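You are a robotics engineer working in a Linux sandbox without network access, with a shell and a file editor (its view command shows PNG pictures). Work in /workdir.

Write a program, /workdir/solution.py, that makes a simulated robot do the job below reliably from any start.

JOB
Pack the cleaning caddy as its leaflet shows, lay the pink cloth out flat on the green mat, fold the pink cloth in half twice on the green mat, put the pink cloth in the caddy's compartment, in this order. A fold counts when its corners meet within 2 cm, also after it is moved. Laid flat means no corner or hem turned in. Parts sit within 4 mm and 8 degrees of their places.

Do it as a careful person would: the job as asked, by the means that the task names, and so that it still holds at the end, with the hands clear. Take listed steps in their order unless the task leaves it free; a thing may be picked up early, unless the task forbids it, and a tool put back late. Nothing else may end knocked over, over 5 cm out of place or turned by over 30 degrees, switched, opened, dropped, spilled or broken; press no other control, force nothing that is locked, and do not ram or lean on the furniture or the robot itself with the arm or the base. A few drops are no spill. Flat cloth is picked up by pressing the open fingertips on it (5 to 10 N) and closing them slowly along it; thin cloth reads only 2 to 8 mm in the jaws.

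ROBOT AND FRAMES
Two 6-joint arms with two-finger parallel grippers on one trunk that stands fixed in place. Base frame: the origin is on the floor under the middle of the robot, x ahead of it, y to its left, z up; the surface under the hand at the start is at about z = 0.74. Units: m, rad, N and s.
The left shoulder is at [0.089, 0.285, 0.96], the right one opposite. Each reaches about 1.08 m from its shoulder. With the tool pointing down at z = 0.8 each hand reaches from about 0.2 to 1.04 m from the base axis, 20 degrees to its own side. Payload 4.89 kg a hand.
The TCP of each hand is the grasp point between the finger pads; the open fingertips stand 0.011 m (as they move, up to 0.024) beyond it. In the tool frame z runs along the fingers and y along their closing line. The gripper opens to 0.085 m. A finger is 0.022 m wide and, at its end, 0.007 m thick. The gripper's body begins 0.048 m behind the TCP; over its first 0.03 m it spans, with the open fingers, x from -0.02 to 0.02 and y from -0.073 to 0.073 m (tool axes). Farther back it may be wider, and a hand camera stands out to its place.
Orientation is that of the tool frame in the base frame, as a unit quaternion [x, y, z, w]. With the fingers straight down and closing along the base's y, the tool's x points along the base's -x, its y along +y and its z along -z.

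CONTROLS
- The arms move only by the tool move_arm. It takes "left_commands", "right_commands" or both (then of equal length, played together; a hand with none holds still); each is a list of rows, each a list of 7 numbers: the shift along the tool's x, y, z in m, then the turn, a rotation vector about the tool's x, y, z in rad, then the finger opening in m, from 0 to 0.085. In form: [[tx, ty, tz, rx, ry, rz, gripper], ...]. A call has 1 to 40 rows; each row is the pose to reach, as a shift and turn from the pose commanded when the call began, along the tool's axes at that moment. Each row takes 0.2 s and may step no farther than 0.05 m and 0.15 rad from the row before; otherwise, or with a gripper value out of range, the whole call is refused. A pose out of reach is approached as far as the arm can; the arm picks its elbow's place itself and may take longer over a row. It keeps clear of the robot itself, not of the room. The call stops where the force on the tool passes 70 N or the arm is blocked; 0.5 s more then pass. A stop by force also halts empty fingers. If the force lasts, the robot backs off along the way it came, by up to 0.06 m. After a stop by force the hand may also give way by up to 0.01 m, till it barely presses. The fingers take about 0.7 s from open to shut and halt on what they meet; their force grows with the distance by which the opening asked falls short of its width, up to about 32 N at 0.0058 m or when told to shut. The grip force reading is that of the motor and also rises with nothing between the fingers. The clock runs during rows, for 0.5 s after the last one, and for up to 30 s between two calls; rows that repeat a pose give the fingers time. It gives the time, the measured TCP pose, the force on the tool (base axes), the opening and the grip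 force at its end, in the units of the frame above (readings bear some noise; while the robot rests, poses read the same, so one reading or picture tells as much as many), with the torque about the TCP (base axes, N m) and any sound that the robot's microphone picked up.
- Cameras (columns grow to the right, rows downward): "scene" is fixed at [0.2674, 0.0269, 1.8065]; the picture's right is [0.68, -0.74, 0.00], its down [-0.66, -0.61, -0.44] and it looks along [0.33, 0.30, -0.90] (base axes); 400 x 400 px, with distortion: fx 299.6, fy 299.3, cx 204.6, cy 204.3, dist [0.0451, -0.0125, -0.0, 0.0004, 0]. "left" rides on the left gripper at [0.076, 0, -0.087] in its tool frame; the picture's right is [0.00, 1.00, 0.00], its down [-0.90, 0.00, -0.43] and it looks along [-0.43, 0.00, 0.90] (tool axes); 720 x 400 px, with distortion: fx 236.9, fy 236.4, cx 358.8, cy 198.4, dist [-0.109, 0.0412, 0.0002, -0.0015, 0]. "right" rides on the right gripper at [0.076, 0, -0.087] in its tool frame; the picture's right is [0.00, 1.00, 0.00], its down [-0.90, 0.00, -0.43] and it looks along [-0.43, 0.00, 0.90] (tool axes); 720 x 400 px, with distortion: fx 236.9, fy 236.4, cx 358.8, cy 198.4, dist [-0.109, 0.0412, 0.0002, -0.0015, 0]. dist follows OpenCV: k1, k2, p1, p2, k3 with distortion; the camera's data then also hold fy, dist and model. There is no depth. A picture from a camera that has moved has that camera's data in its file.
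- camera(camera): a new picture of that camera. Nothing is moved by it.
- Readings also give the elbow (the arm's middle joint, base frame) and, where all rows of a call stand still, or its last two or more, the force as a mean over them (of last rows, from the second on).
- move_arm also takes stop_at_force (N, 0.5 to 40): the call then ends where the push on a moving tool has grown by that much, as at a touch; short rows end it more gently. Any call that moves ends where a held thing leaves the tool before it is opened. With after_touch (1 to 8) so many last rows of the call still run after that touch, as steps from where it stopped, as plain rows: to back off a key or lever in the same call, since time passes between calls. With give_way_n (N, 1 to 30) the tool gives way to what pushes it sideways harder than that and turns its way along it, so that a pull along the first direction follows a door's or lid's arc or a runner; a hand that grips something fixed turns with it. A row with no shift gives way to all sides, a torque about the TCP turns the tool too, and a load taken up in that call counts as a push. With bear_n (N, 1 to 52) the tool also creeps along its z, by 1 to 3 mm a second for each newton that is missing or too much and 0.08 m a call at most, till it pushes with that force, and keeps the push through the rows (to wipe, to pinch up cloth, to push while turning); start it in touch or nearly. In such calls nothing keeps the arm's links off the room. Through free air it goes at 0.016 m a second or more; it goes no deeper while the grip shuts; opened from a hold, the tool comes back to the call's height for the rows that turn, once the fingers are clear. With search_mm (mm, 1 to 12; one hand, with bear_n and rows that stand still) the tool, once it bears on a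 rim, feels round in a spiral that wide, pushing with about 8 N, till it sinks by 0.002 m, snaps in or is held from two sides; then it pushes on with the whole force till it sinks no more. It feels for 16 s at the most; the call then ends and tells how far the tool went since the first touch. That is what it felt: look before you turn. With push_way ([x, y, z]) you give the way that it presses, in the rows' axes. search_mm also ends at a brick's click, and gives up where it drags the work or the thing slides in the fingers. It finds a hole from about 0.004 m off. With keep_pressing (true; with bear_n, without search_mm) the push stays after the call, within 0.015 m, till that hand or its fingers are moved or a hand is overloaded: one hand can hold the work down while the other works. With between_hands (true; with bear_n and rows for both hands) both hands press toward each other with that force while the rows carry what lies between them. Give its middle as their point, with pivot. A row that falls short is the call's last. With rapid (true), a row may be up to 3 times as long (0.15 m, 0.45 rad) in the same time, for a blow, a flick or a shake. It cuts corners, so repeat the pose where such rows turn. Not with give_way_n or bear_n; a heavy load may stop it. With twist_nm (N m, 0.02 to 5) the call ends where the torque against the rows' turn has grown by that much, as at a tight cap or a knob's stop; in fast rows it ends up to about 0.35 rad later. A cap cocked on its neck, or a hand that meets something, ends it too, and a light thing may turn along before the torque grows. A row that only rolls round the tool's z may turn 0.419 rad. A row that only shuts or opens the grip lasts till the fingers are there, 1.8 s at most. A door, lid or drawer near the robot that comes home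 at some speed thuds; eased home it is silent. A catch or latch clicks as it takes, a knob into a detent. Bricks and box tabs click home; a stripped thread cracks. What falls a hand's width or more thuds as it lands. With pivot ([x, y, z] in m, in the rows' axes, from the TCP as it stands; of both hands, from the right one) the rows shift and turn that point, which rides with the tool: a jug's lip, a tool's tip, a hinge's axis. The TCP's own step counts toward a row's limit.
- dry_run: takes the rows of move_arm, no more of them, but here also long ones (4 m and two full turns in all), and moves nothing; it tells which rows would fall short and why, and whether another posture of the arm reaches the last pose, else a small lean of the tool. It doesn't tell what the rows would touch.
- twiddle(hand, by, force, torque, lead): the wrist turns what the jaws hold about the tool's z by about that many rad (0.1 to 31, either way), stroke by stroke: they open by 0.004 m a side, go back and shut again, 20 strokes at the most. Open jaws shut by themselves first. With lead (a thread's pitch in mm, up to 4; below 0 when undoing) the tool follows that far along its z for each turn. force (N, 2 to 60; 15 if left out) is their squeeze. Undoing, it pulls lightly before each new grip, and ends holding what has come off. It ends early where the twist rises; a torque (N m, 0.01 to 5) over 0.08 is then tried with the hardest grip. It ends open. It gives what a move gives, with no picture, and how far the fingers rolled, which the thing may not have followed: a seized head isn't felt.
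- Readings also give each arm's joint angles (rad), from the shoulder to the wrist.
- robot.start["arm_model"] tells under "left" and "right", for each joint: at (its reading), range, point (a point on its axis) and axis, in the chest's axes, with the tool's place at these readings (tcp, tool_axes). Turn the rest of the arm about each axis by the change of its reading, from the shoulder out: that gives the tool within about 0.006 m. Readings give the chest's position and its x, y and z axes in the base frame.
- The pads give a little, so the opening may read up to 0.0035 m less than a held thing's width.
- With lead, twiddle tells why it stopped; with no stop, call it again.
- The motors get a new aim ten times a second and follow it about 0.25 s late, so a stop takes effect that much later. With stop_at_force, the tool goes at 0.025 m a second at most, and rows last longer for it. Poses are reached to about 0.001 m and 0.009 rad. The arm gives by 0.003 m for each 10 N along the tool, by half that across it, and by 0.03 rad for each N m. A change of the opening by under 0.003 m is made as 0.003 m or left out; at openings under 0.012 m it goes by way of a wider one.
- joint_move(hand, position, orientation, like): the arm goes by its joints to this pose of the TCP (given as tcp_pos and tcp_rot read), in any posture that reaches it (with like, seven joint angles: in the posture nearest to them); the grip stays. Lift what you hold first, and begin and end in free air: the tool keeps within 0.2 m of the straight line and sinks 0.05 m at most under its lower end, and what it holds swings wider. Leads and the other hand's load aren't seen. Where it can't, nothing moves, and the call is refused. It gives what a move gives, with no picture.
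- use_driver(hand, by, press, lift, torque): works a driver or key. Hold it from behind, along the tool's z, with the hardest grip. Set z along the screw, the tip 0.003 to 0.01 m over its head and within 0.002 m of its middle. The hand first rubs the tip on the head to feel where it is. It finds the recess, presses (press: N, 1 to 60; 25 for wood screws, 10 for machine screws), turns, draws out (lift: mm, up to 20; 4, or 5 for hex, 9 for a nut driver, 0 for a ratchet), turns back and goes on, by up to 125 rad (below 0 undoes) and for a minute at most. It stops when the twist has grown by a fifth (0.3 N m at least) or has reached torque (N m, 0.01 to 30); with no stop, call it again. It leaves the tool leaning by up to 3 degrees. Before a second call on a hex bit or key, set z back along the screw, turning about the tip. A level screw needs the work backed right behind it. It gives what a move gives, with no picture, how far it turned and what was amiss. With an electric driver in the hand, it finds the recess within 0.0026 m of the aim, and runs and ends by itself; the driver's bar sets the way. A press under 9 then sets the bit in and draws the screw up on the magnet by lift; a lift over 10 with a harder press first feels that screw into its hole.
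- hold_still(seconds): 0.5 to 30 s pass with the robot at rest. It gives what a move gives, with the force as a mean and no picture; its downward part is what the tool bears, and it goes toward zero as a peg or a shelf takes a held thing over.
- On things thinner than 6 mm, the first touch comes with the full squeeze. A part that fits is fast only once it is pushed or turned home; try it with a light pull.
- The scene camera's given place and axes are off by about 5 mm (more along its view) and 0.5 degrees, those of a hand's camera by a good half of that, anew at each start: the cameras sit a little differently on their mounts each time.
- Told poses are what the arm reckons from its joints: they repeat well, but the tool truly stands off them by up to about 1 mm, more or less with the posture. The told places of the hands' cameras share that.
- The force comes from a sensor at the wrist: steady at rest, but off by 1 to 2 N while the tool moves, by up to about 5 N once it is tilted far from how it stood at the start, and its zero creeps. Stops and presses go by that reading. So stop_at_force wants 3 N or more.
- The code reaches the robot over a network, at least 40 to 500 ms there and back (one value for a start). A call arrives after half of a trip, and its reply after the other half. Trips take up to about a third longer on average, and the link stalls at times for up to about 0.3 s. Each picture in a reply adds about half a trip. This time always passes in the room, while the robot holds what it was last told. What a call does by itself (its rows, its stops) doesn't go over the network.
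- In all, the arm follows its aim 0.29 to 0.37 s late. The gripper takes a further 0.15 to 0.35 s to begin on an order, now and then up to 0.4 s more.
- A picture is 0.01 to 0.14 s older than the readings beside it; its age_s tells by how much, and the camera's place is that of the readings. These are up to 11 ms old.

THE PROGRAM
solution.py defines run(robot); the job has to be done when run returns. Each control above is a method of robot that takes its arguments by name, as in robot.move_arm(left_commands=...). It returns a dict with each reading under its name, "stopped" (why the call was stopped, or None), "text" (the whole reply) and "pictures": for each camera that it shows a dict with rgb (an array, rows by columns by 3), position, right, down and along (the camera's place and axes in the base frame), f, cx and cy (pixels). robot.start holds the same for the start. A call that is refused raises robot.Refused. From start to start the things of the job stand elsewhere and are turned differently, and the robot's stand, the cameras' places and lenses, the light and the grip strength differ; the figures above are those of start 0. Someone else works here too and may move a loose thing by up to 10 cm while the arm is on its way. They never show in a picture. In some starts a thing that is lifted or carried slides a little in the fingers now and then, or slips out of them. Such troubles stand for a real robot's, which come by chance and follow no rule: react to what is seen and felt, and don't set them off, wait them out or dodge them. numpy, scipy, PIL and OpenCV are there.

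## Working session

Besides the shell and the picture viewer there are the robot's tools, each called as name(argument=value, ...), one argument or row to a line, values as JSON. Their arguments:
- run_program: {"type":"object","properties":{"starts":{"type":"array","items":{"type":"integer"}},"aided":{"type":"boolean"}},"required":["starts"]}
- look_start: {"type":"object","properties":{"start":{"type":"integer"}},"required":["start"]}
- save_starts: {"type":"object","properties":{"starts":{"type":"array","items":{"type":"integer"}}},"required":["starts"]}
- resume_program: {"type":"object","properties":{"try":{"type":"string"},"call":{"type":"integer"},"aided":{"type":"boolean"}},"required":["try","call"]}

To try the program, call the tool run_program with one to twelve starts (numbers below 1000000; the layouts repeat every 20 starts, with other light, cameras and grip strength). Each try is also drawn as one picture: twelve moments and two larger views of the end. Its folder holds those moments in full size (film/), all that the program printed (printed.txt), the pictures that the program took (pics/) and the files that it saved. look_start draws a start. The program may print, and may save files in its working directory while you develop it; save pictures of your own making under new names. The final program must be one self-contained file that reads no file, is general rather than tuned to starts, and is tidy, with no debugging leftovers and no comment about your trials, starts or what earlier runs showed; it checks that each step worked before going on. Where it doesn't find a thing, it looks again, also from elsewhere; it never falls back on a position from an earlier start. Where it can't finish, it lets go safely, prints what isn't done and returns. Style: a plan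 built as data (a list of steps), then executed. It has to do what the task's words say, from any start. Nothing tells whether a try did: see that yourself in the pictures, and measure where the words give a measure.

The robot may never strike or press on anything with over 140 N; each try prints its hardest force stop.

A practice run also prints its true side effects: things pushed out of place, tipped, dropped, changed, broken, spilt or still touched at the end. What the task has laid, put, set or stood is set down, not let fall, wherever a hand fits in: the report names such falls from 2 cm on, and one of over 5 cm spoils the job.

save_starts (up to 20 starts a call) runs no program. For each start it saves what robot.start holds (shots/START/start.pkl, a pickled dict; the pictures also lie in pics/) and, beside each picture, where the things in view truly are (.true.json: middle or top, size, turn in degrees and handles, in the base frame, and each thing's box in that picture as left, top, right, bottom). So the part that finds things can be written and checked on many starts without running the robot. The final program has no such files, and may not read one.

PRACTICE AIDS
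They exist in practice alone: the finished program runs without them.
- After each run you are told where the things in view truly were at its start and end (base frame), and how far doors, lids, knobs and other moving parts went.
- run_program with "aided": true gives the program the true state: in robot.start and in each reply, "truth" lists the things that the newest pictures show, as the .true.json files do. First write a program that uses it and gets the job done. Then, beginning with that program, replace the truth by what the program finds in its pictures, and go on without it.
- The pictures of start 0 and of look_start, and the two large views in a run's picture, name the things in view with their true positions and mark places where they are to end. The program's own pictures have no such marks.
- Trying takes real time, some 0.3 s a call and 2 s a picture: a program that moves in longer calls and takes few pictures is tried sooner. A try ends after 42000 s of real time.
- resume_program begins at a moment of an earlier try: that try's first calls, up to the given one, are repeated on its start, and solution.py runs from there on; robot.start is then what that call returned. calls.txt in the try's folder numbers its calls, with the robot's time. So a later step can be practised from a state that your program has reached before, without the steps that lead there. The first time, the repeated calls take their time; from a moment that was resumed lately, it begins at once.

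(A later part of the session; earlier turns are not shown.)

```bash
cd /workdir; cat dev/a_core.py dev/b_room.py
```

```text
import itertools
from collections import namedtuple

import cv2
import numpy as np
from scipy import ndimage
from scipy.optimize import least_squares
from scipy.spatial.transform import Rotation as Rot

MAT_Z = 0.74
OPEN = 0.085
HANDS = ('left', 'right')
SIDE = {'left': 1.0, 'right': -1.0}
OTHER = {'left': 'right', 'right': 'left'}
UP = np.array([0.0, 0.0, 1.0])
CAMERA = np.array([0.076, 0.0, -0.087])


class Trouble(Exception):
    """A step did not work out."""


class NoWay(Trouble):
    """A hand cannot get to where it should."""


class Rumpled(Trouble):
    """The cloth is not in the shape that the steps so far should have given it."""


# ---------------------------------------------------------------- geometry

def unit(v):
    v = np.asarray(v, float)
    return v / max(np.linalg.norm(v), 1e-9)


def heading(angle):
    return np.array([np.cos(angle), np.sin(angle)])


def angle_of(v):
    return float(np.arctan2(v[1], v[0]))


def wrap(angle):
    return (angle + np.pi) % (2 * np.pi) - np.pi


def cross2(a, b):
    return a[..., 0] * b[..., 1] - a[..., 1] * b[..., 0]


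def at(xy, z):
    return np.array([xy[0], xy[1], z])


def down(yaw=0.0, pitch=0.0):
    """Fingers down, the camera on the side opposite to `yaw`; `pitch` swings the fingers toward `yaw`."""
    return Rot.from_euler('z', yaw) * Rot.from_euler('y', -pitch) * Rot.from_quat([0, 1, 0, 0])


def yaw_of(turn):
    across = turn.apply([0, 1, 0])
    return float(np.arctan2(-across[0], across[1]))


def split_turn(start, end):
    """A turn as a swing about the vertical, which never passes the wrist's end stop, and a tipping of the tool."""
    yaws = yaw_of(start), yaw_of(end)
    tilts = [Rot.from_euler('z', -yaw) * turn for yaw, turn in zip(yaws, (start, end))]
    return yaws[0], tilts[0], yaws[1] - yaws[0], (tilts[0].inv() * tilts[1]).as_rotvec()


def tip_reach(opening):
    """How far the fingertips stand beyond the TCP."""
    return float(np.interp(opening, [0.0, 0.02, 0.04, 0.06, OPEN], [0.0243, 0.024, 0.0225, 0.019, 0.011]))


# ---------------------------------------------------------------- pictures

class Picture:
    """A camera picture with its projection."""

    def __init__(self, data):
        self.rgb = np.asarray(data['rgb'])
        self.position = np.array(data['position'], float)
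        self.axes = Rot.from_matrix(np.array([data['right'], data['down'], data['along']], float).T).as_matrix()
        self.focal = np.array([data['f'], data.get('fy', data['f'])], float)
        self.centre = np.array([data['cx'], data['cy']], float)
        self.dist = np.array(data.get('dist', np.zeros(5)), float)

    def project(self, points):
        """Pixels of base-frame points; points outside the lens's field land far off the picture."""
        q = (np.asarray(points, float) - self.position) @ self.axes
        depth = np.maximum(q[..., 2], 1e-6)
        x, y = np.clip(q[..., 0] / depth, -4, 4), np.clip(q[..., 1] / depth, -4, 4)
        k1, k2, p1, p2, k3 = self.dist
        r2 = x * x + y * y
        gain = np.maximum(1 + r2 * (k1 + r2 * (k2 + r2 * k3)), 0.5)
        return np.stack([x * gain + 2 * p1 * x * y + p2 * (r2 + 2 * x * x),
                         y * gain + p1 * (r2 + 2 * y * y) + 2 * p2 * x * y], -1) * self.focal + self.centre

    def rays(self, pixels):
        lens = np.array([[self.focal[0], 0, self.centre[0]], [0, self.focal[1], self.centre[1]], [0, 0, 1]])
        flat = cv2.undistortPointsIter(np.asarray(pixels, float).reshape(-1, 1, 2), lens, self.dist, None, None,
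                                       (cv2.TERM_CRITERIA_COUNT, 30, 0)).reshape(-1, 2)
        return np.c_[flat, np.ones(len(flat))] @ self.axes.T

    def on_level(self, pixels, z):
        """Where the pixels' rays meet the level plane at height z."""
        rays = self.rays(pixels)
        return (self.position + rays * (z - self.position[2]) / np.minimum(rays[:, 2:], -1e-3))[:, :2]

    def sample(self, layer, points, outside=0.0):
        """Values of a picture layer at base-frame points."""
        pixels = self.project(points).astype(np.float32)
        shape = pixels.shape[:-1]
        pixels = pixels.reshape(shape[0], -1, 2)
        values = cv2.remap(layer, pixels[..., 0], pixels[..., 1], cv2.INTER_LINEAR, borderValue=(outside,) * 3)
        return values.reshape(shape + layer.shape[2:])


class Grid:
    """A level raster of the bench: rows run along x, columns along y."""

    def __init__(self, middle, half, cell):
        self.cell = cell
        self.low = np.asarray(middle, float)[:2] - half
        counts = np.ceil(2 * np.broadcast_to(half, 2) / cell).astype(int) + 1
        self.xy = self.low + cell * np.stack(np.meshgrid(*map(np.arange, counts), indexing='ij'), -1)

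    def points(self, z):
        return np.dstack([self.xy, np.full(self.xy.shape[:2], z)])

    def outline(self, mask):
        """The outline of the mask's largest patch, counter-clockwise, in metres."""
        contours, _ = cv2.findContours(mask.astype(np.uint8), cv2.RETR_EXTERNAL, cv2.CHAIN_APPROX_NONE)
        line = self.low + self.cell * max(contours, key=cv2.contourArea)[:, 0, ::-1]
        return line if cross2(line, np.roll(line, -1, 0)).sum() > 0 else line[::-1]

    def value(self, layer, xy):
        index = np.moveaxis((np.asarray(xy) - self.low) / self.cell, -1, 0)
        return ndimage.map_coordinates(np.asarray(layer, np.float32), index.reshape(2, -1), order=1).reshape(index.shape[1:])


# ---------------------------------------------------------------- arms

class Arm:
    """Kinematics of one arm, for many poses at once."""

    def __init__(self, model, chest, chest_axes):
        to_base = np.array(chest_axes, float).T
        self.moving = [i for i, axis in enumerate(model['axis']) if np.any(axis)]
        self.zero = np.array(model['at'])[self.moving]
        self.limits = np.array(model['range'])[self.moving]
        self.points = np.array(model['point'])[self.moving] @ to_base.T + chest
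        self.axes = np.array([unit(model['axis'][i]) for i in self.moving]) @ to_base.T
        self.tcp = to_base @ model['tcp'] + chest
        self.tool = Rot.from_matrix(to_base @ np.array(model['tool_axes']).T).as_matrix()

    def forward(self, angles):
        """Joint points, joint axes, TCP and tool axes for each row of joint angles."""
        turn, shift = np.tile(np.eye(3), (len(angles), 1, 1)), np.zeros((len(angles), 3))
        points, axes = [], []
        for point, axis, change in zip(self.points, self.axes, (angles - self.zero).T):
            points.append(turn @ point + shift)
            axes.append(turn @ axis)
            turn = turn @ Rot.from_rotvec(change[:, None] * axis).as_matrix()
            shift = points[-1] - turn @ point
        return np.stack(points, 1), np.stack(axes, 1), turn @ self.tcp + shift, turn @ self.tool

    def solve(self, positions, turns):
        """Joint angles for TCP poses in the working posture, and whether each is reached with room to spare."""
        positions = np.atleast_2d(positions)
        turns = np.broadcast_to(turns.as_matrix(), (len(positions), 3, 3))
        angles = np.tile(self.zero, (len(positions), 1))
        for _ in range(30):
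            points, axes, tcp, tool = self.forward(angles)
            miss = np.c_[positions - tcp, 0.3 * Rot.from_matrix(turns @ tool.transpose(0, 2, 1)).as_rotvec()]
            lever = np.dstack([np.cross(axes, tcp[:, None] - points), 0.3 * axes])
            step = np.linalg.solve(lever @ lever.transpose(0, 2, 1) + 1e-4 * np.eye(6), lever @ miss[..., None])[..., 0]
            angles = angles + step / np.maximum(1, np.abs(step).max(1, keepdims=True) / 0.35)
        angles[:, 5] = wrap(angles[:, 5])
        spare = np.array([0.1, 0.1, 0.25, 0.1, 0.1, 0.12])
        inside = ((angles > self.limits[:, 0] + spare) & (angles < self.limits[:, 1] - spare)).all(1)
        return angles, inside & (np.linalg.norm(miss, axis=1) < 5e-4) & (np.sin(angles[:, 4]) > 0.3)

    def reaches(self, position, turn):
        return bool(self.solve(position, turn)[1].all())

    def link_balls(self, angles):
        """Balls (centres, radii) that cover the elbow, the forearm and the wrist."""
        points = self.forward(angles)[0]
        spans = [(2, 3, (0, 0.25, 0.5, 0.75), 0.055), (3, 4, (-0.16, 0.2, 0.6, 1.0), 0.046), (4, 5, (0.5, 1.0), 0.046)]
        centres = [points[:, a] + t * (points[:, b] - points[:, a]) for a, b, shares, _ in spans for t in shares]
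        return np.stack(centres, 1), np.array([radius for _, _, shares, radius in spans for _ in shares])


def hand_balls(opening):
    """Balls (tool-frame centres, radii) that cover the gripper and its camera."""
    half, tip = opening / 2, tip_reach(opening)
    balls = [(0, 0, z, 0.04) for z in (-0.11, -0.14, -0.17, -0.2, -0.24)]
    balls += [(0, 0, -0.07, 0.026), (0.081, 0, -0.097, 0.019), (0.055, 0, -0.11, 0.01)]
    balls += [(-0.043, 0, z, 0.019) for z in (-0.092, -0.112)]
    for s in (-1, 1):
        elbow = np.array([half + 0.019, tip - 0.051])
        shoulder = np.array([np.interp(opening, [0, 0.04, OPEN], [0.055, 0.063, 0.061]), tip - 0.097])
        balls += [(x, s * (half + 0.0055), tip - z, 0.007) for x in (-0.006, 0.006) for z in (0.007, 0.018, 0.03)]
        balls += [(x, s * y, z, 0.011) for x in (-0.006, 0.006) for y, z in np.linspace(elbow, shoulder, 4)]
        balls += [(0, s * 0.022, -0.075, 0.023), (0, s * (half / 2 + 0.012), tip - 0.06, 0.018)]
    balls = np.array(balls)
    return balls[:, :3], balls[:, 3]


class Rig:
    """The robot, moved by base-frame poses."""

    def __init__(self, robot):
        self.robot = robot
        self.reading = robot.start
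        self.grip = {hand: OPEN for hand in HANDS}
        chest = np.array(self.reading['chest position'], float)
        self.arms = {hand: Arm(self.reading['arm_model'][hand], chest, self.reading['chest axes']) for hand in HANDS}

    def position(self, hand):
        return np.array(self.reading[hand + '_tcp_pos'], float)

    def turn(self, hand):
        return Rot.from_quat(self.reading[hand + '_tcp_rot'])

    def width(self, hand):
        return self.reading[hand + '_grip_width']

    def force(self, hand):
        return np.array(self.reading[hand + '_contact_force'], float)

    def send(self, rows, **options):
        """Plays tool-frame rows ({hand: rows}) and tells why they stopped, if they did."""
        commands = {hand + '_commands': np.asarray(rows[hand], float).tolist() for hand in rows}
        self.reading = self.robot.move_arm(**commands, **options)
        for hand in rows:
            self.grip[hand] = float(rows[hand][-1][6])
        return self.reading['stopped']

    def trace(self, ways, step=0.045, spin=0.14):
        """Cuts way points ({hand: [(position, turn, opening), ...]}) into short steps, in time with each other.

        A turn or opening of None stays as it is. Each list begins with the hand's present pose.
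        """
        poses = {hand: [(self.position(hand), self.turn(hand), self.grip[hand])] for hand in ways}
        for stage in zip(*ways.values()):
            legs, count = {}, 1
            for hand, (position, turn, opening) in zip(ways, stage):
                p, r, g = poses[hand][-1]
                yaw, tilt, swing, tip = split_turn(r, r if turn is None else turn)
                legs[hand] = (p, np.asarray(position, float) - p, yaw, tilt, swing, tip, g if opening is None else opening)
                count = max(count, np.linalg.norm(legs[hand][1]) / step, (abs(swing) + np.linalg.norm(tip)) / spin)
            for hand, (p, shift, yaw, tilt, swing, tip, opening) in legs.items():
                poses[hand] += [(p + t * shift, Rot.from_euler('z', yaw + t * swing) * tilt * Rot.from_rotvec(t * tip), opening)
                                for t in np.linspace(0, 1, int(np.ceil(count)) + 1)[1:]]
        return poses

    def follow(self, ways, step=0.045, spin=0.14, rest=0, **options):
        """Leads the hands together through their way points. Returns the reason of a stop, or None."""
        poses = {hand: way + way[-1:] * rest for hand, way in self.trace(ways, step, spin).items()}
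        first, total = 1, len(next(iter(poses.values())))
        while first < total:
            rows = {}
            for hand, way in poses.items():
                origin, back = way[first - 1][0], way[first - 1][1].inv()
                rows[hand] = np.array([[*back.apply(p - origin), *(back * r).as_rotvec(), g] for p, r, g in way[first:first + 40]])
            turned = np.max([np.linalg.norm(block[:, 3:6], axis=1) for block in rows.values()], axis=0)
            count = int(np.argmax(turned > 2.6)) or len(turned)
            stopped = self.send({hand: block[:count] for hand, block in rows.items()}, **options)
            first += count
            if not stopped and max(np.linalg.norm(way[first - 1][0] - self.position(hand)) for hand, way in poses.items()) > 0.025:
                stopped = 'a hand has fallen short of its place'
            if stopped:
                return stopped
        return None

    def go(self, hand, position, turn=None, opening=None, **options):
        return self.follow({hand: [(position, turn, opening)]}, **options)

    def fingers(self, hands, openings, **options):
        """Works the fingers through these openings, one a row, while the tools stand."""
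        return self.send({hand: [[0, 0, 0, 0, 0, 0, opening] for opening in openings] for hand in hands}, **options)


def remount(picture, turn, shift):
    """Corrects a picture's pose by a small turn and shift in the camera's own axes."""
    picture.position = picture.position + picture.axes @ shift
    picture.axes = picture.axes @ turn.as_matrix()



# ---------------------------------------------------------------- the room

class Cylinder:
    """A round thing: the middle of its foot, its axis, radius and length."""

    def __init__(self, foot, axis, radius, length):
        self.foot, self.axis, self.radius, self.length = np.asarray(foot, float), unit(axis), radius, length
        self.middle = self.foot + self.axis * length / 2

    def distance(self, points):
        along = (points - self.foot) @ self.axis
        radial = np.linalg.norm(points - self.foot - along[..., None] * self.axis, axis=-1) - self.radius
        axial = np.abs(along - self.length / 2) - self.length / 2
        return np.hypot(np.maximum(radial, 0), np.maximum(axial, 0)) + np.minimum(np.maximum(radial, axial), 0)


class Caddy:
    """The caddy's place: its own x runs from the front to the back, its y toward the wells."""

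    HALF = np.array([0.103, 0.165])
    RIM_Z, FOAM_Z, FLOOR_Z = MAT_Z + 0.03, MAT_Z + 0.03, MAT_Z + 0.005
    COMPARTMENT, COMPARTMENT_HALF = np.array([0.0, -0.062]), 0.099

    def __init__(self, middle, yaw):
        self.middle, self.yaw = np.asarray(middle, float), yaw

    def place(self, own):
        own = np.asarray(own, float)
        return self.middle + own[..., :1] * heading(self.yaw) + own[..., 1:2] * heading(self.yaw + np.pi / 2)

    def own(self, xy):
        return (xy[..., :2] - self.middle) @ np.array([heading(self.yaw), heading(self.yaw + np.pi / 2)]).T

    def distance(self, points):
        outside = np.concatenate([np.abs(self.own(points)) - self.HALF, points[..., 2:] - self.RIM_Z], -1)
        hollow = np.minimum(self.COMPARTMENT_HALF - np.abs(self.own(points) - self.COMPARTMENT).max(-1), points[..., 2] - self.FLOOR_Z + 0.004)
        return np.maximum(np.linalg.norm(np.maximum(outside, 0), axis=-1) + np.minimum(outside.max(-1), 0), hollow)


class Room:
    """What the arms have to keep clear of."""

    def __init__(self, wall_y, boards_x):
        self.wall_y, self.boards_x = wall_y, boards_x
        self.things = {}

    def clearance(self, centres, radii, skip=()):
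        """The least gap between the balls of each pose and the room."""
        x, y, z = np.moveaxis(centres, -1, 0)
        gaps = [self.wall_y - 0.012 - y, z - MAT_Z + 0.004,
                np.maximum(0.95 * (self.boards_x - x) + 0.3 * (z - MAT_Z), z - MAT_Z - 0.28)]
        gaps += [thing.distance(centres) for name, thing in self.things.items() if name not in skip]
        return (np.min(gaps, axis=0) - radii).min(-1)


def body_balls(rig, hand, positions, turns, opening, load=None):
    """The balls of the hand, its load and its arm at these poses, and whether each pose is reached."""
    angles, reached = rig.arms[hand].solve(positions, turns)
    own, radii = hand_balls(opening)
    if load is not None:
        own, radii = np.r_[own, load[0]], np.r_[radii, load[1]]
    centres = np.atleast_2d(positions)[:, None] + own @ np.swapaxes(turns.as_matrix(), -1, -2)
    links, link_radii = rig.arms[hand].link_balls(angles)
    return np.concatenate([centres, links], 1), np.r_[radii, link_radii + 0.015], reached


def room_for(rig, room, hand, positions, turns, opening, load=None, skip=()):
    """The clearance at each of these poses; a pose out of reach has none."""
    centres, radii, reached = body_balls(rig, hand, positions, turns, opening, load)
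    return np.where(reached, room.clearance(centres, radii, skip), -1.0)


def travel(rig, room, hand, position, turn, opening=None, load=None, skip=()):
    """Takes the hand to a pose by the simplest clear way: straight, higher up, or farther from the wall."""
    here, position = rig.position(hand), np.asarray(position, float)
    width = rig.grip[hand] if opening is None else max(opening, rig.grip[hand])
    options = []
    for rise, aside in [(r, a) for a in (0, 0.08, 0.16, 0.25) for r in (0, 0.04, 0.09, 0.15)]:
        level, limit = max(here[2], position[2]) + rise, max(here[1], position[1]) - aside
        way = [(at(here, level), None), ((here[0], min(here[1], limit), level), None),
               ((position[0], min(position[1], limit), level), turn), (at(position, level), turn), (position, turn)]
        way = [(p, r, opening) for i, (p, r) in enumerate(way)
               if i == 2 or np.linalg.norm(np.subtract(p, way[i - 1][0] if i else here)) > 1e-3]
        poses = rig.trace({hand: way}, step=0.02)[hand]
        gaps = room_for(rig, room, hand, np.array([p for p, _, _ in poses]), Rot.concatenate([r for _, r, _ in poses]),
                        width, load, skip)
        options.append((gaps[1:].min() - min(0.012, gaps[0] - 0.002, gaps[-1] - 0.002), way))
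        if options[-1][0] >= 0:
            break
    margin, way = max(options, key=lambda option: option[0])
    if margin < -0.008:
        raise NoWay('no clear way for the %s hand' % hand)
    stopped = rig.follow({hand: way})
    if stopped:
        raise Trouble(stopped)
```

```bash
cd /workdir; cat dev/c_sight.py dev/d_items.py
```

```text
# ---------------------------------------------------------------- seeing the bench

MAT_RGB = np.array([0.375, 0.5, 0.43], np.float32)


class View(Picture):
    """A picture of the left hand's camera, with its colours set right by the mat and the gripper masked out."""

    def __init__(self, data, tcp, turn, opening, mat_rgb=None):
        super().__init__(data)
        raw = cv2.GaussianBlur(self.rgb.astype(np.float32), (0, 0), 0.6) + 1
        red, blue = raw[..., 0] / raw[..., 1], raw[..., 2] / raw[..., 1]
        mat = (red > 0.55) & (red < 0.85) & (blue > red) & (blue < 1.0) & (raw[..., 1] > 45)
        self.mat_rgb = np.median(raw[mat], axis=0) if mat.mean() > 0.06 or mat_rgb is None else mat_rgb
        self.colour = (raw * MAT_RGB / self.mat_rgb).astype(np.float32)
        self.hue, self.saturation, self.light = np.moveaxis(cv2.cvtColor(self.colour, cv2.COLOR_RGB2HSV), -1, 0)
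        self.clear = self.past_gripper(tcp, turn, opening)

    def past_gripper(self, tcp, turn, opening):
        """1 where the view is not blocked by the gripper."""
        rows, columns = self.rgb.shape[:2]
        pixels = np.stack(np.meshgrid(np.arange(1.5, columns, 4), np.arange(1.5, rows, 4)), -1)
        rays = self.rays(pixels)
        rays /= np.linalg.norm(rays, axis=1, keepdims=True)
        own, radii = hand_balls(opening)
        centres = tcp + turn.apply(own) - self.position
        ahead = (own[:, 2] > -0.08)
        along = rays @ centres[ahead].T
        blocked = ((centres[ahead] ** 2).sum(1) - along ** 2 < (radii[ahead] + 0.003) ** 2).any(1)
        return cv2.resize(1 - blocked.reshape(pixels.shape[:2]).astype(np.float32), (columns, rows))

    def paint(self, hue, spread, least):
        """How much each pixel shows a colour of this hue and at least this saturation, from 0 to 1."""
        off = np.abs((self.hue - hue + 180) % 360 - 180)
        return (np.clip(0.5 + (spread - off) / (0.6 * spread), 0, 1) * np.clip(0.5 + (self.saturation - least) / (0.5 * least), 0, 1)
                * np.clip(self.light / 0.03 - 1.5, 0, 1)).astype(np.float32)

    def mat(self):
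        return self.paint(146, 28, 0.13) * (self.saturation < 0.42) * (self.light > 0.24)


def mat_bounds(view):
    """The mat's front and left edge and the foot of the leaflet behind the caddy, or None."""
    grid = Grid((0.7, 0.15), np.array([0.5, 0.75]), 0.002)
    mat = view.sample(view.mat() * view.clear, grid.points(MAT_Z)) > 0.5
    x, y = grid.xy[:, 0, 0], grid.xy[0, :, 1]
    along, across = x[mat.sum(1) * grid.cell > 0.25], y[mat.sum(0) * grid.cell > 0.1]
    if not len(along) or not len(across):
        return None
    behind = x[mat[:, np.abs(y - across.max() + 0.27) < 0.17].sum(1) * grid.cell > 0.12]
    return (along.min(), across.max(), behind.max()) if len(behind) else None


def spot_caddy(view):
    """The caddy's rough place: where a grey slab of its size has mat all around it."""
    grid = Grid((0.7, 0.4), 0.48, 0.004)
    points = grid.points(MAT_Z + 0.02)
    seen = view.sample(view.clear, points)
    mat = view.sample(view.mat(), points) * seen
    grey = view.sample(((view.light < 0.62) & (view.saturation < 0.3)).astype(np.float32), points) * seen * (1 - mat)
    stamp = Grid((0, 0), 0.24, grid.cell)
    best = (0.0, None)
    for yaw in np.radians(np.arange(-40, 41, 2.5)):
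        outside = (np.abs(Caddy((0, 0), yaw).own(stamp.xy)) - Caddy.HALF).max(-1)
        inner, outer = [(band / band.sum()).astype(np.float32) for band in (outside < -0.002, (outside > 0.004) & (outside < 0.022))]
        score = (cv2.filter2D(grey - mat, -1, inner, borderType=cv2.BORDER_CONSTANT)
                 + cv2.filter2D(mat - 0.5 * grey, -1, outer, borderType=cv2.BORDER_CONSTANT))
        if score.max() > best[0]:
            best = (score.max(), Caddy(grid.xy[np.unravel_index(np.argmax(score), score.shape)], yaw))
    return best[1] if best[0] > 1.0 else None


def caddy_edges(view, caddy, reach):
    """Where the caddy's sides border on the mat: rows of pixel column and row, height, axis and side."""
    green = np.ascontiguousarray(view.colour[..., 1] - view.colour[..., 0])
    mat, offsets, found = view.mat() * view.clear, np.arange(-reach - 0.004, reach + 0.004, 0.00025), []
    for axis, side in [(a, s) for a in (0, 1) for s in (-1, 1)]:
        z = MAT_Z if side * caddy.own(view.position)[axis] > Caddy.HALF[axis] else Caddy.RIM_Z
        along = np.arange(0.012 - Caddy.HALF[1 - axis], Caddy.HALF[1 - axis] - 0.011, 0.006)
        own = np.zeros((len(along), len(offsets), 2))
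        own[..., axis], own[..., 1 - axis] = side * (Caddy.HALF[axis] + offsets), along[:, None]
        points = np.dstack([caddy.place(own), np.full(own.shape[:2], z)])
        profile = ndimage.gaussian_filter1d(view.sample(green, points), 1, axis=0)
        rise = ndimage.gaussian_filter1d(profile, 3, axis=1, order=1)
        rows, peak = np.arange(len(along)), 16 + np.argmax(rise[:, 16:-16], axis=1)
        on_mat, grey = view.sample(mat, points), view.sample(view.clear * (view.light < 0.62), points)
        good = ((on_mat[rows, peak + 10] > 0.6) & (on_mat[rows, peak - 12] < 0.4) & (grey[rows, peak - 12] > 0.9)
                & (np.abs(profile[rows, peak - 12]) < 0.05) & (peak > 16) & (peak < len(offsets) - 17))
        found += [(*pixel, z, axis, side) for pixel in view.project(points[rows, peak])[good]]
    return np.array(found).reshape(-1, 5)


def edge_misses(view, caddy, edges, mount=np.zeros(6)):
    """By how many pixels, roughly, the edges lie off the caddy's sides, if the camera sits off by `mount`."""
    turn = view.axes @ Rot.from_rotvec(mount[:3]).as_matrix() @ view.axes.T
    origin, rays = view.position + view.axes @ mount[3:], view.rays(edges[:, :2]) @ turn.T
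    depth = (edges[:, 2] - origin[2]) / rays[:, 2]
    own = caddy.own(origin + rays * depth[:, None])
    axis = edges[:, 3].astype(int)
    return (edges[:, 4] * own[np.arange(len(own)), axis] - Caddy.HALF[axis]) * view.focal[0] / depth


def fit_caddy(views, caddy, calibrate=False):
    """The caddy's exact place from these views, or None if they do not show it near its assumed place.

    With `calibrate` the camera's seat on the gripper is fitted too; it is returned, and the views are corrected by it.
    """
    mount = Rot.identity(), np.zeros(3)
    for reach in (0.016, 0.005, 0.003):
        edges = [(view, caddy_edges(view, caddy, reach)) for view in views]
        edges = [(view, rows) for view, rows in edges if len(rows)]
        if not edges:
            return None

        def misses(p):
            seat = p[3:] if calibrate else np.zeros(6)
            moved = Caddy(caddy.middle + p[:2], caddy.yaw + p[2])
            return np.concatenate([edge_misses(view, moved, rows, seat) for view, rows in edges]
                                  + [p[:3] * [30, 30, 5], seat * np.repeat([100, 200], 3)])

        fit = least_squares(misses, np.zeros(9 if calibrate else 3), loss='cauchy', f_scale=150 * reach, x_scale=1e-3)
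        caddy = Caddy(caddy.middle + fit.x[:2], caddy.yaw + fit.x[2])
        if calibrate:
            step = Rot.from_rotvec(fit.x[3:6]), fit.x[6:]
            mount = mount[0] * step[0], mount[1] + mount[0].apply(step[1])
            for view in views:
                remount(view, *step)
    axes = np.concatenate([rows[:, 3] for _, rows in edges])
    agreeing = np.abs(fit.fun[:len(axes)]) < 1.0
    if min((agreeing & (axes == 0)).sum(), (agreeing & (axes == 1)).sum()) < 10:
        return None
    return (caddy, mount) if calibrate else caddy


# ---------------------------------------------------------------- seeing the things to pack

Item = namedtuple('Item', 'name well paint grips bands')
Item.radius = property(lambda item: max(radius for _, radius, _ in item.bands))
Item.height = property(lambda item: item.bands[-1][0])
COLOURED, PLAIN = 1, 2

# As the leaflet shows them: the well's place in the caddy, the colour (hue, spread, least saturation),
# the heights to grip at and the shape (top, radius and look of each band, from the foot up).
ITEMS = (
    Item('alcohol bottle', (0.066, 0.130), (215, 20, 0.36), (0.058,),
         ((0.008, 0.0165, PLAIN), (0.063, 0.017, COLOURED), (0.07, 0.0165, PLAIN), (0.083, 0.009, COLOURED),
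          (0.098, 0.003, COLOURED))),
    Item('contact cleaner can', (0.066, 0.072), (2, 13, 0.36), (0.07, 0.085),
         ((0.079, 0.0185, COLOURED), (0.081, 0.019, PLAIN), (0.103, 0.0163, COLOURED))),
    Item('swab tube', (0.0, 0.130), (126, 12, 0.26), (0.065, 0.08),
         ((0.005, 0.014, PLAIN), (0.073, 0.0147, COLOURED), (0.079, 0.015, PLAIN), (0.089, 0.016, COLOURED))),
    Item('flux pen', (0.0, 0.072), (50, 13, 0.36), (0.075, 0.1),
         ((0.011, 0.0085, PLAIN), (0.091, 0.0085, COLOURED), (0.118, 0.006, PLAIN))),
    Item('grease pot', (-0.066, 0.130), (268, 22, 0.2), (0.055,),
         ((0.004, 0.0205, PLAIN), (0.033, 0.0205, COLOURED), (0.039, 0.0205, PLAIN), (0.049, 0.022, COLOURED))),
    Item('solder tube', (-0.066, 0.072), (26, 11, 0.36), (0.065, 0.08),
         ((0.005, 0.0105, PLAIN), (0.071, 0.011, COLOURED), (0.077, 0.011, PLAIN), (0.086, 0.0115, COLOURED))),
)


def shape_of(item, foot, axis=UP):
    return Cylinder(foot, axis, item.radius, item.height)


class Matcher:
    """Compares the outline that an item would have in some pose with a view."""

    def __init__(self, view, item, around):
        self.view, self.item = view, item
        paint = view.paint(*item.paint)
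        rims = np.concatenate(self.rims(around))
        size = np.array(paint.shape[::-1])
        margin = 0.35 * np.ptp(np.clip(rims, 0, size), axis=0).max() + 8
        self.low = np.clip(rims.min(0) - margin, 0, size - 2).astype(int)
        high = np.clip(rims.max(0) + margin, self.low + 2, size).astype(int)
        self.zoom = int(np.clip(360 / (high - self.low).max(), 1, 6))

        def crop(layer):
            return cv2.resize(layer[self.low[1]:high[1], self.low[0]:high[0]].astype(np.float32), None, fx=self.zoom, fy=self.zoom)

        mat = (1 - paint) * view.mat()
        other = 1 - paint - mat
        self.clear, self.paint = crop(view.clear), crop(paint * view.clear)
        self.worth = {COLOURED: crop((paint - mat - 0.25 * other) * view.clear),
                      PLAIN: crop((0.4 * other - mat - 0.4 * paint) * view.clear)}

    def rims(self, shape):
        """The pixels of the lower and upper rim of each band."""
        first = unit(np.cross(shape.axis, [0.6, 0.7, 0.3]))
        angles = np.linspace(0, 2 * np.pi, 24, endpoint=False)[:, None]
        ring = np.cos(angles) * first + np.sin(angles) * np.cross(shape.axis, first)
        bottoms = (0,) + tuple(band[0] for band in self.item.bands)
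        return self.view.project([np.concatenate([shape.foot + z * shape.axis + radius * ring for z in (bottom, top)])
                                  for bottom, (top, radius, _) in zip(bottoms, self.item.bands)])

    def looks(self, shape):
        """Which band's look each pixel would show, the nearer bands drawn over the farther."""
        drawn = np.zeros(self.clear.shape, np.uint8)
        eye = (self.view.position - shape.foot) @ shape.axis
        for (top, _, look), rim in sorted(zip(self.item.bands, self.rims(shape)), key=lambda pair: -abs(eye - pair[0][0])):
            corners = np.clip(((rim - self.low + 0.5) * self.zoom - 0.5) * 16, -1e6, 1e6).astype(np.int32)
            cv2.fillConvexPoly(drawn, cv2.convexHull(corners), look, cv2.LINE_8, 4)
        return drawn

    def score(self, shape):
        drawn = self.looks(shape)
        return float(sum(worth[drawn == look].sum() for look, worth in self.worth.items())) / self.zoom ** 2

    def agreement(self, shape):
        """How well the item's colour in the view and in the drawing overlap, from 0 to 1."""
        drawn = self.looks(shape) == COLOURED
        return float(self.paint[drawn].sum() / (self.clear[drawn].sum() + self.paint[~drawn].sum() + 20 * self.zoom ** 2))


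def best_pose(views, item, posed, count, step=0.008, finest=0.0003):
    """The shape posed(p) that fits the views best, after its score; p holds `count` lengths that begin at zero."""
    matchers = [Matcher(view, item, posed(np.zeros(count))) for view in views]

    def score(p):
        return sum(matcher.score(posed(p)) for matcher in matchers)

    moves = np.array([move for move in itertools.product((-1, 0, 1), repeat=count) if 0 < np.count_nonzero(move) < 3])
    best, top = np.zeros(count), score(np.zeros(count))
    for _ in range(40):
        scores = [score(best + step * move) for move in moves]
        if max(scores) > top:
            best, top = best + step * moves[np.argmax(scores)], max(scores)
        elif step > finest:
            step /= 2
        else:
            break
    return top, posed(best)


def agreement(view, item, shape):
    return Matcher(view, item, shape).agreement(shape)


def refit(view, item, shape, step=0.008):
    """How well the item fits the view when standing near this place, and where it stands then."""
    _, fitted = best_pose([view], item, lambda p: shape_of(item, shape.foot + at(p, 0)), 2, step)
    return agreement(view, item, fitted), fitted


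def patches_of(view, item):
    """The largest patches of the item's colour: each one's middle pixel, and where on the bench that is, roughly."""
    patches = cv2.morphologyEx((view.paint(*item.paint) * view.clear > 0.6).astype(np.uint8), cv2.MORPH_CLOSE, np.ones((5, 5)))
    _, _, stats, middles = cv2.connectedComponentsWithStats(cv2.morphologyEx(patches, cv2.MORPH_OPEN, np.ones((3, 3))))
    for index in 1 + np.argsort(-stats[1:, cv2.CC_STAT_AREA])[:4]:
        xy = view.on_level(middles[index], MAT_Z + item.height / 2)[0]
        scale = view.focal[0] / np.linalg.norm(at(xy, MAT_Z + item.height / 2) - view.position)
        if stats[index, cv2.CC_STAT_AREA] > (0.009 * scale) ** 2:
            yield middles[index], xy


def spot_item(view, item, on_bench):
    """The item's shape if this view shows it standing on the mat, else None."""
    best = (0.5, None)
    for _, xy in patches_of(view, item):
        if on_bench(xy) and best[0] <= 0.75:
            best = max(best, refit(view, item, shape_of(item, at(xy, MAT_Z))), key=lambda pair: pair[0])
    return best[1]


def tumbled(item, middle, axis):
    """Shapes near this one, shifted by three lengths and tipped by two more if they are given."""
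    first = unit(np.cross(axis, [0.6, 0.7, 0.3]))
    tips = np.array([first, np.cross(axis, first)]) * 2 / item.height

    def posed(p):
        tipped = unit(axis + p[3:] @ tips[:len(p) - 3])
        return shape_of(item, middle + p[:3] - tipped * item.height / 2, tipped)
    return posed


def spot_fallen(views, item, near):
    """The item's shape, however it rests, from close views of the place `near`; None if they do not show it."""
    sights = [(view, next((pixel for pixel, xy in patches_of(view, item) if np.linalg.norm(xy - near) < 0.09), None)) for view in views]
    views, rays = [view for view, pixel in sights if pixel is not None], [view.rays(pixel)[0] for view, pixel in sights if pixel is not None]
    if len(views) < 2:
        return None
    across = [np.eye(3) - np.outer(unit(ray), unit(ray)) for ray in rays]
    middle = np.linalg.solve(sum(across), sum(matrix @ view.position for matrix, view in zip(across, views)))
    axes = [UP] + [at(heading(angle), 0) for angle in np.arange(8) * np.pi / 8]
    _, shape = max((best_pose(views, item, tumbled(item, middle, axis), 3, finest=0.004) for axis in axes), key=lambda fit: fit[0])
    _, shape = best_pose(views, item, tumbled(item, shape.middle, shape.axis), 5, finest=0.002)
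    fits = [best_pose(views, item, tumbled(item, shape.middle + slide * shape.axis, end * shape.axis), 5, 0.002)
            for end in (1, -1) for slide in (-0.012, 0, 0.012)]
    log('   fits', [round(fit[0]) for fit in fits])
    _, shape = max(fits, key=lambda fit: fit[0])
    if shape.axis[2] > 0.97 or abs(shape.axis[2]) * item.height < 0.008:
        _, shape = best_pose(views, item, tumbled(item, shape.middle, UP if shape.axis[2] > 0.5 else unit(at(shape.axis, 0))), 3, 0.001)
    log('   agreements', [round(agreement(view, item, shape), 2) for view in views])
    return shape if max(agreement(view, item, shape) for view in views) > 0.55 else None
```

```bash
cd /workdir; cat dev/f_bench.py dev/g_pack.py dev/h_outline.py
```

```text
# ---------------------------------------------------------------- knowing the bench

PARKED = {'left': (0.42, 0.32, 1.1), 'right': (0.45, -0.3, 1.05)}

# Lookouts: the TCP's shift from the mat's front left corner, its height, yaw and pitch.
LOOKOUTS = (((0.1, -0.28), 1.1, 0.0, 0.1), ((0.12, -0.48), 1.08, 0.0, 0.0), ((0.2, -0.3), 1.06, -1.3, -0.4),
            ((0.15, -0.45), 1.06, 1.2, 0.0), ((0.05, -0.18), 1.04, -0.4, -0.1))

# Close views of the caddy from all sides, by which the camera is calibrated: the same, from the caddy's middle.
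CLOSE_VIEWS = (((0.0, 0.0), 0.9, 0.0, 0.0), ((-0.02, 0.02), 0.9, -1.57, -0.6), ((-0.08, 0.0), 0.92, -2.5, -0.2),
               ((-0.04, -0.02), 0.92, 1.2, 0.1))

# Close views of an item that may have fallen: the same, from its place.
PEEKS = (((0.02, 0.0), 0.9, 0.0, 0.0), ((0.0, -0.11), 0.9, 0.0, 0.0), ((-0.08, 0.0), 0.9, 0.0, 0.25), ((0.0, 0.11), 0.9, 0.0, 0.0),
         ((-0.03, -0.08), 0.92, 1.2, 0.1), ((-0.12, -0.1), 0.94, 0.5, 0.3))


class Bench:
    """What the robot has seen of the bench."""

    def __init__(self, rig):
        self.rig = rig
        self.mount = Rot.identity(), np.zeros(3)
        self.mat_rgb = self.corner = self.room = self.zone = self.view = self.cloth = self.spots = None
        self.packed, self.tried, self.let_go_at, self.folds = set(), set(), {}, 0

    @property
    def caddy(self):
        return self.room.things['caddy']

    def look(self):
        rig = self.rig
        data = rig.robot.camera(camera='left')['pictures']['left']
        view = View(data, rig.position('left'), rig.turn('left'), rig.width('left'), self.mat_rgb)
        remount(view, *self.mount)
        self.mat_rgb = view.mat_rgb
        return view

    def views(self, origin, lookouts, load=None):
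        """Yields a view from each of the lookouts that the left hand can get to."""
        for shift, z, yaw, pitch in lookouts:
            try:
                travel(self.rig, self.room, 'left', at(origin + shift, z), down(yaw, pitch), OPEN if load is None else None, load)
            except NoWay:
                continue
            yield self.look()

    def within_reach(self, xy):
        return self.corner[0] - 0.05 < xy[0] < self.room.boards_x + 0.04 and self.corner[1] - 0.82 < xy[1] < self.corner[1] + 0.04

    def note_items(self, view, but=None):
        """Notes the loose items that this view shows and returns their names."""
        seen = {item.name: spot_item(view, item, self.within_reach) for item in ITEMS if item.name not in self.packed | {but}}
        seen = {name: shape for name, shape in seen.items() if shape is not None}
        self.room.things.update(seen)
        return set(seen)

    def hidden(self, view, name):
        """Whether another item stands between the camera and this one."""
        shape = self.room.things[name]
        sight = np.linspace(view.position, shape.middle, 40)
        return any(self.room.things[item.name].distance(sight).min() < 0.006
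                   for item in ITEMS if item.name != name and item.name in self.room.things)

    def note_caddy(self, view, anywhere=False):
        """Notes the caddy's place if this view shows it: near where it was or, in a wide view, anywhere."""
        rough = spot_caddy(view) if anywhere else self.caddy
        caddy = rough and fit_caddy([view], rough)
        if caddy:
            self.room.things['caddy'] = caddy
            self.room.things.update({item.name: self.seat_of(item) for item in ITEMS if item.name in self.packed})
        return bool(caddy)

    def seat_of(self, item):
        return shape_of(item, at(self.caddy.place(item.well), Caddy.FLOOR_Z))

    def find_caddy(self, load=None):
        if not any(self.note_caddy(view, anywhere=True) for view in self.views(self.corner, LOOKOUTS, load)):
            raise Trouble('the caddy is not to be seen')

    def find_items(self, names):
        missing = set(names)
        for view in self.views(self.corner, LOOKOUTS if missing else ()):
            missing -= self.note_items(view)
            if not missing:
                break
        return missing

    def find_fallen(self, item):
        """Notes the pose of an item that may have fallen over, or into the caddy."""
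        self.room.things.pop(item.name, None)
        for view in itertools.chain(self.views(self.corner, LOOKOUTS), self.views(self.caddy.middle, CLOSE_VIEWS)):
            self.note_items(view, but=item.name)
            for near in [xy for _, xy in patches_of(view, item) if self.within_reach(xy)][:2]:
                shape = spot_fallen(list(itertools.islice(self.views(near, PEEKS), 3)), item, near)
                note_fallen(self, item, shape)
                if shape:
                    self.room.things[item.name] = shape
                    return
        raise Trouble('the %s is not to be seen' % item.name)


def survey(bench):
    """Finds the mat, the caddy and the items, and calibrates the camera on the caddy."""
    rig = bench.rig
    for shift, pitch in (((0, 0, 0), 0.25), ((-0.04, -0.1, 0.06), 0.15), ((0.06, 0.0, 0.08), 0.05)):
        rig.follow({'left': [(np.add(PARKED['left'], shift), down(0, pitch), OPEN)], 'right': [(PARKED['right'], down(), OPEN)]})
        view = bench.look()
        bounds = mat_bounds(view)
        if bounds:
            break
    else:
        raise Trouble('the mat is not to be seen')
    bench.corner = np.array(bounds[:2])
    bench.room = Room(bounds[1] + 0.021, bounds[2] - 0.03)
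    bench.note_items(view)
    bench.find_caddy()
    bench.room.boards_x = max(bench.room.boards_x, bench.caddy.middle[0] + Caddy.HALF[0] + 0.01)
    bench.find_items(item.name for item in ITEMS if item.name not in bench.room.things)
    fitted = fit_caddy(list(bench.views(bench.caddy.middle, CLOSE_VIEWS)), bench.caddy, calibrate=True)
    if not fitted:
        raise Trouble('the caddy is not where it was seen')
    bench.room.things['caddy'], bench.mount = fitted


# ---------------------------------------------------------------- packing

Grasp = namedtuple('Grasp', 'position turn well_turn opening rise')
YAWS = np.radians(np.arange(-150, 151, 10))


def choose_grasp(bench, item):
    """The grip on the item, and the hand's turn that has it upright at its well, that leave the most room at both places."""
    shape, opening = bench.room.things[item.name], 2 * item.radius + 0.014
    slant = np.arccos(shape.axis[2])
    tipped = Rot.from_rotvec(slant * unit(np.cross(UP, shape.axis)))
    yaws = YAWS if slant < 0.2 else wrap(angle_of(shape.axis) + np.array([0, np.pi]))
    pitches = (0, -0.2, -0.35, -0.5, -0.65, -0.8, 0.2, 0.35, 0.5) if slant < 0.9 else (0.7, 0.8, 0.95, 0.55, -0.8, -0.95, -1.1)
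    best = (-np.inf, None)
    for grip, pitch in itertools.product(item.grips, pitches):
        lean = slant - abs(pitch)
        depth = 0.02 if slant < 0.9 else min((item.radius - 0.002 - 0.011 * np.sin(lean)) / np.cos(lean), 0.02)
        poses, gaps = [], []
        for foot, tip, angles, width in ((shape.foot, tipped, yaws, opening), (bench.seat_of(item).foot, Rot.identity(), YAWS, opening - 0.006)):
            turns = tip * Rot.concatenate([down(yaw, pitch) for yaw in angles])
            positions = foot + tip.apply(UP) * (grip - 0.02 + depth) - turns.apply(UP) * (tip_reach(2 * item.radius) - depth)
            low, high = [room_for(bench.rig, bench.room, 'left', positions + rise * UP, turns, width, skip=[item.name]) for rise in (0, 0.14)]
            poses.append((positions, turns))
            gaps.append(np.minimum(np.minimum(low, high), 0.012))
        least = np.minimum(gaps[0][:, None], gaps[1])
        score = (least + 0.3 * (gaps[0][:, None] + gaps[1]) - 0.0006 * np.abs(yaws[:, None] - YAWS)
                 - 0.0001 * np.abs(YAWS) - 0.003 * abs(pitch))
        i, j = np.unravel_index(np.argmax(score), score.shape)
        if score[i, j] > best[0] and least[i, j] > -0.01:
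            (positions, turns), (_, well_turns) = poses
            best = score[i, j], Grasp(positions[i], turns[int(i)], well_turns[int(j)], opening, (item.height - grip + 0.07 - depth) * UP)
        if best[0] > 0.0185:
            break
    if best[1] is None:
        raise Trouble('no room to grip the %s' % item.name)
    return best[1]


def reach_round(bench, item, grasp):
    """Lowers the open fingers round the item. Tells whether they got there and it is seen between them."""
    rig = bench.rig
    rig.go('left', grasp.position + grasp.rise - 0.015 * UP, grasp.turn)
    if not rig.go('left', grasp.position, grasp.turn, step=0.005, stop_at_force=8):
        view = bench.look()
        log('   between', round(agreement(view, item, bench.room.things[item.name]), 2))
        if bench.hidden(view, item.name) or agreement(view, item, bench.room.things[item.name]) > 0.5:
            return True
    rig.go('left', grasp.position + grasp.rise, grasp.turn, step=0.025)
    return False


def approach(bench, item):
    """Brings the open fingers round the standing item, following it if it has been moved, and returns the grasp."""
    things = bench.room.things
    for _ in range(3):
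        if item.name not in things and bench.find_items([item.name]):
            break
        grasp, planned = choose_grasp(bench, item), things[item.name].foot
        travel(bench.rig, bench.room, 'left', grasp.position + grasp.rise, grasp.turn, grasp.opening)
        if item.name not in bench.note_items(bench.look()):
            del things[item.name]
            continue
        shift = things[item.name].foot - planned
        grasp = grasp._replace(position=grasp.position + shift)
        if np.linalg.norm(shift) < 0.007 and reach_round(bench, item, grasp):
            return grasp
    raise Trouble('could not get the fingers round the %s' % item.name)


def approach_fallen(bench, item):
    """Brings the open fingers round the item, however it rests, and returns the grasp."""
    grasp = choose_grasp(bench, item)
    travel(bench.rig, bench.room, 'left', grasp.position + grasp.rise, grasp.turn, grasp.opening)
    if not reach_round(bench, item, grasp):
        raise Trouble('could not get the fingers round the %s' % item.name)
    return grasp


class Held:
    """An item in the left hand."""

    def __init__(self, rig, item, shape):
        self.rig, self.item, self.width = rig, item, rig.width('left')
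        to_tool = rig.turn('left').inv()
        self.foot = to_tool.apply(shape.foot - rig.position('left')) * [1, 0, 1]
        heights = np.linspace(0.6 * item.radius, item.height - item.radius, 4)
        self.balls = self.foot + heights[:, None] * to_tool.apply(shape.axis), np.full(4, item.radius)

    def foot_z(self):
        return (self.rig.position('left') + self.rig.turn('left').apply(self.foot))[2]

    def tcp_for(self, xy, z, turn):
        return at(xy, z) - turn.apply(self.foot)

    def check(self):
        if abs(self.rig.width('left') - self.width) > 0.0035:
            raise Trouble('the %s has slipped from the fingers' % self.item.name)


def push_into_well(bench, held, turn):
    """Lowers the item into its well, feeling for it where it meets the rim. Tells whether it went home."""
    rig, aim = bench.rig, bench.caddy.place(held.item.well)
    for attempt in range(4):
        rig.go('left', held.tcp_for(aim, Caddy.RIM_Z + 0.008, turn), turn, step=0.02)
        free = rig.force('left')
        if attempt == 3:
            rig.fingers(['left'], [rig.grip['left']] * 3, bear_n=12, search_mm=9, push_way=turn.inv().apply(-UP).tolist())
        else:
            rig.go('left', held.tcp_for(aim, Caddy.FLOOR_Z - 0.003, turn), turn, step=0.004, stop_at_force=8)
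        if held.foot_z() > Caddy.FLOOR_Z + 0.003:
            rig.go('left', rig.position('left') - 0.003 * UP, rest=2)
            if (rig.force('left') - free)[2] < 3:
                rig.go('left', rig.position('left') - (held.foot_z() - Caddy.FLOOR_Z + 0.003) * UP, step=0.004, stop_at_force=10)
        held.check()
        if held.foot_z() < Caddy.FLOOR_Z + 0.01:
            return True
        aim = aim + 0.0015 * unit((rig.force('left') - free)[:2])
    return False


def put_in_well(bench, item, grasp):
    """Grips the item that is between the fingers, carries it to its well and pushes it home."""
    rig, room = bench.rig, bench.room
    stood = room.things.pop(item.name)
    rig.fingers(['left'], [2 * item.radius - 0.007])
    if abs(rig.width('left') - 2 * item.radius + 0.002) > (0.005 if stood.axis[2] > 0.9 else 0.0065):
        rig.fingers(['left'], [grasp.opening])
        rig.go('left', grasp.position + grasp.rise, step=0.025)
        raise Trouble('the fingers have missed the %s' % item.name)
    held = Held(rig, item, stood)
    rig.go('left', grasp.position + 0.05 * UP, step=0.025)
    note_lifted(bench, item, held, grasp)
    held.check()

    def hover(z):
        position = held.tcp_for(bench.caddy.place(item.well), z, grasp.well_turn)
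        travel(rig, room, 'left', position, grasp.well_turn, load=held.balls)
        held.check()

    hover(MAT_Z + 0.14)
    if not bench.note_caddy(bench.look()):
        if not any(bench.note_caddy(view) for view in bench.views(bench.caddy.middle, [((-0.03, 0.0), 1.0, 0.0, 0.0)], held.balls)):
            bench.find_caddy(held.balls)
        hover(MAT_Z + 0.14)
    seated = push_into_well(bench, held, grasp.well_turn)
    if not seated:
        rig.go('left', rig.position('left') + 0.05 * UP, step=0.025)
        travel(rig, room, 'left', grasp.position + 0.03 * UP, grasp.turn, load=held.balls)
        rig.go('left', grasp.position - 0.004 * UP, step=0.004, stop_at_force=4)
    rig.fingers(['left'], [grasp.opening - 0.006])
    rig.go('left', rig.position('left') + grasp.rise, step=0.025)
    if not seated:
        raise Trouble('the %s does not go into its well' % item.name)
    seat = bench.seat_of(item)
    fit, shape = refit(bench.look(), item, seat, 0.002)
    log('   seated check', item.name, round(fit, 2), ((shape.foot - seat.foot) * 1000).round(1))
    if fit < 0.4 or np.linalg.norm(shape.foot - seat.foot) > 0.012:
        raise Trouble('the %s is not seen in its well' % item.name)


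def pack(bench, item):
    """Packs one item. After a failed try it is sought anew, as it may have fallen anywhere, even into its well."""
    if item.name not in bench.tried:
        bench.tried.add(item.name)
        put_in_well(bench, item, approach(bench, item))
    else:
        bench.find_caddy()
        bench.find_fallen(item)
        shape = bench.room.things[item.name]
        if shape.axis[2] < 0.97 or np.linalg.norm(shape.foot - bench.seat_of(item).foot) > 0.006:
            put_in_well(bench, item, approach_fallen(bench, item))
    bench.packed.add(item.name)
    bench.room.things[item.name] = bench.seat_of(item)


# ---------------------------------------------------------------- seeing the cloth

CLOTH = 0.294
DIAGONAL = 0.41
CLOTH_PAINT = (332, 20, 0.25)
Tip = namedtuple('Tip', 'xy out angle')


def cloth_mask(view, points):
    red, green = view.colour[..., 0], view.colour[..., 1]
    near = cv2.dilate((view.paint(*CLOTH_PAINT) * view.clear > 0.5).astype(np.uint8), np.ones((5, 5)))
    return ndimage.binary_opening(view.sample((red - green) / (red + green) * near, points) > 0.12, iterations=2)


class Outline:
    """The cloth's outline at some height, as points 2 mm apart, counter-clockwise."""

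    def __init__(self, view, grid, mask, z):
        line = ndimage.gaussian_filter1d(grid.outline(mask), 1.5, axis=0, mode='wrap')
        line = np.r_[line, line[:1]]
        run = np.r_[0, np.cumsum(np.linalg.norm(np.diff(line, axis=0), axis=1))]
        self.line = np.stack([np.interp(np.arange(0, run[-1], 0.002), run, column) for column in line.T], 1)
        moments = cv2.moments((1000 * self.line).astype(np.float32))
        self.area = moments['m00'] / 1e6
        self.middle = np.array([moments['m10'], moments['m01']]) / moments['m00'] / 1000
        beyond = self.line + 0.008 * np.array([unit(p - self.middle) for p in self.line])
        self.whole = view.sample(view.clear, np.c_[beyond, np.full(len(beyond), z)][None]).min() > 0.5

    def tips(self):
        """The outline's convex bends, and points along its plain stretches: where each points, and what angle it encloses."""
        def step(count):
            return np.roll(self.line, -count, 0)

        def enclosed(ahead, behind):
            return np.arctan2(cross2(ahead, behind), (ahead * behind).sum(1)) % (2 * np.pi)

        bend = enclosed(step(10) - self.line, step(-10) - self.line)
        ahead, behind = step(19) - step(3), step(-19) - step(-3)
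        angle = enclosed(ahead, behind)
        peaks = (bend == ndimage.minimum_filter1d(bend, 17, mode='wrap')) & (bend < np.radians(152)) & (angle < np.radians(155))
        plain = ~ndimage.maximum_filter1d(peaks, 29, mode='wrap') & (np.arange(len(peaks)) % 12 == 0) & (angle < np.radians(195))
        return [Tip(self.line[i], heading(angle_of(ahead[i]) + angle[i] / 2 + np.pi), angle[i]) for i in np.flatnonzero(peaks | plain)]

    def frame(self):
        """The corners of the four-sided figure that fits the outline, and how far the two stray from each other."""
        corners = cv2.boxPoints(cv2.minAreaRect((1000 * self.line).astype(np.float32))).astype(float) / 1000
        if cross2(corners[1] - corners[0], corners[2] - corners[1]) < 0:
            corners = corners[::-1]
        for _ in range(2):
            borders = np.linspace(corners, np.roll(corners, -1, 0), 60)
            side = np.linalg.norm(self.line[:, None, None] - borders, axis=-1).min(1).argmin(1)
            if np.bincount(side, minlength=4).min() < 8:
                return corners, np.inf
            lines = [cv2.fitLine((1000 * self.line[side == k][3:-3]).astype(np.float32), cv2.DIST_HUBER, 0, 0.01, 0.01).reshape(2, 2)
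                     for k in range(4)]
            corners = np.array([p + d * cross2(q - p, e) / (cross2(d, e) + 1e-9)
                                for (d, p), (e, q) in zip(lines[-1:] + lines, lines)], float) / 1000
        borders = np.linspace(corners, np.roll(corners, -1, 0), 100).reshape(-1, 2)
        gaps = np.linalg.norm(self.line[:, None] - borders, axis=-1)
        return corners, max(gaps.min(0).max(), gaps.min(1).max())

    def corners(self):
        """The outermost points toward the frame's corners."""
        frame, _ = self.frame()
        return self.line[np.argmax(self.line @ (frame - np.roll(frame, 2, 0)).T, axis=0)]

    def nearest(self, xy):
        return self.line[np.argmin(np.linalg.norm(self.line - xy, axis=1))]


def spot_cloth(view, z=MAT_Z + 0.003):
    grid = Grid(view.on_level(view.centre, z)[0], 0.42, 0.001)
    mask = cloth_mask(view, grid.points(z))
    if mask.sum() * grid.cell ** 2 < 0.005:
        return None
    return Outline(view, grid, mask, z)


def free_width(view, front, left):
    """Where the free stretch of mat that begins at `left` ends on the right."""
    grid = Grid((front + 0.19, left - 0.38), np.array([0.17, 0.18]), 0.002)
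    points = grid.points(MAT_Z)
    free = (view.sample(view.paint(146, 28, 0.13), points) > 0.5) | ndimage.binary_dilation(cloth_mask(view, points), iterations=8)
    taken = ndimage.binary_opening(~free & (view.sample(view.clear, points) > 0.9), iterations=2).any(0)
    return np.max(grid.xy[0, taken, 1], initial=grid.low[1])
```

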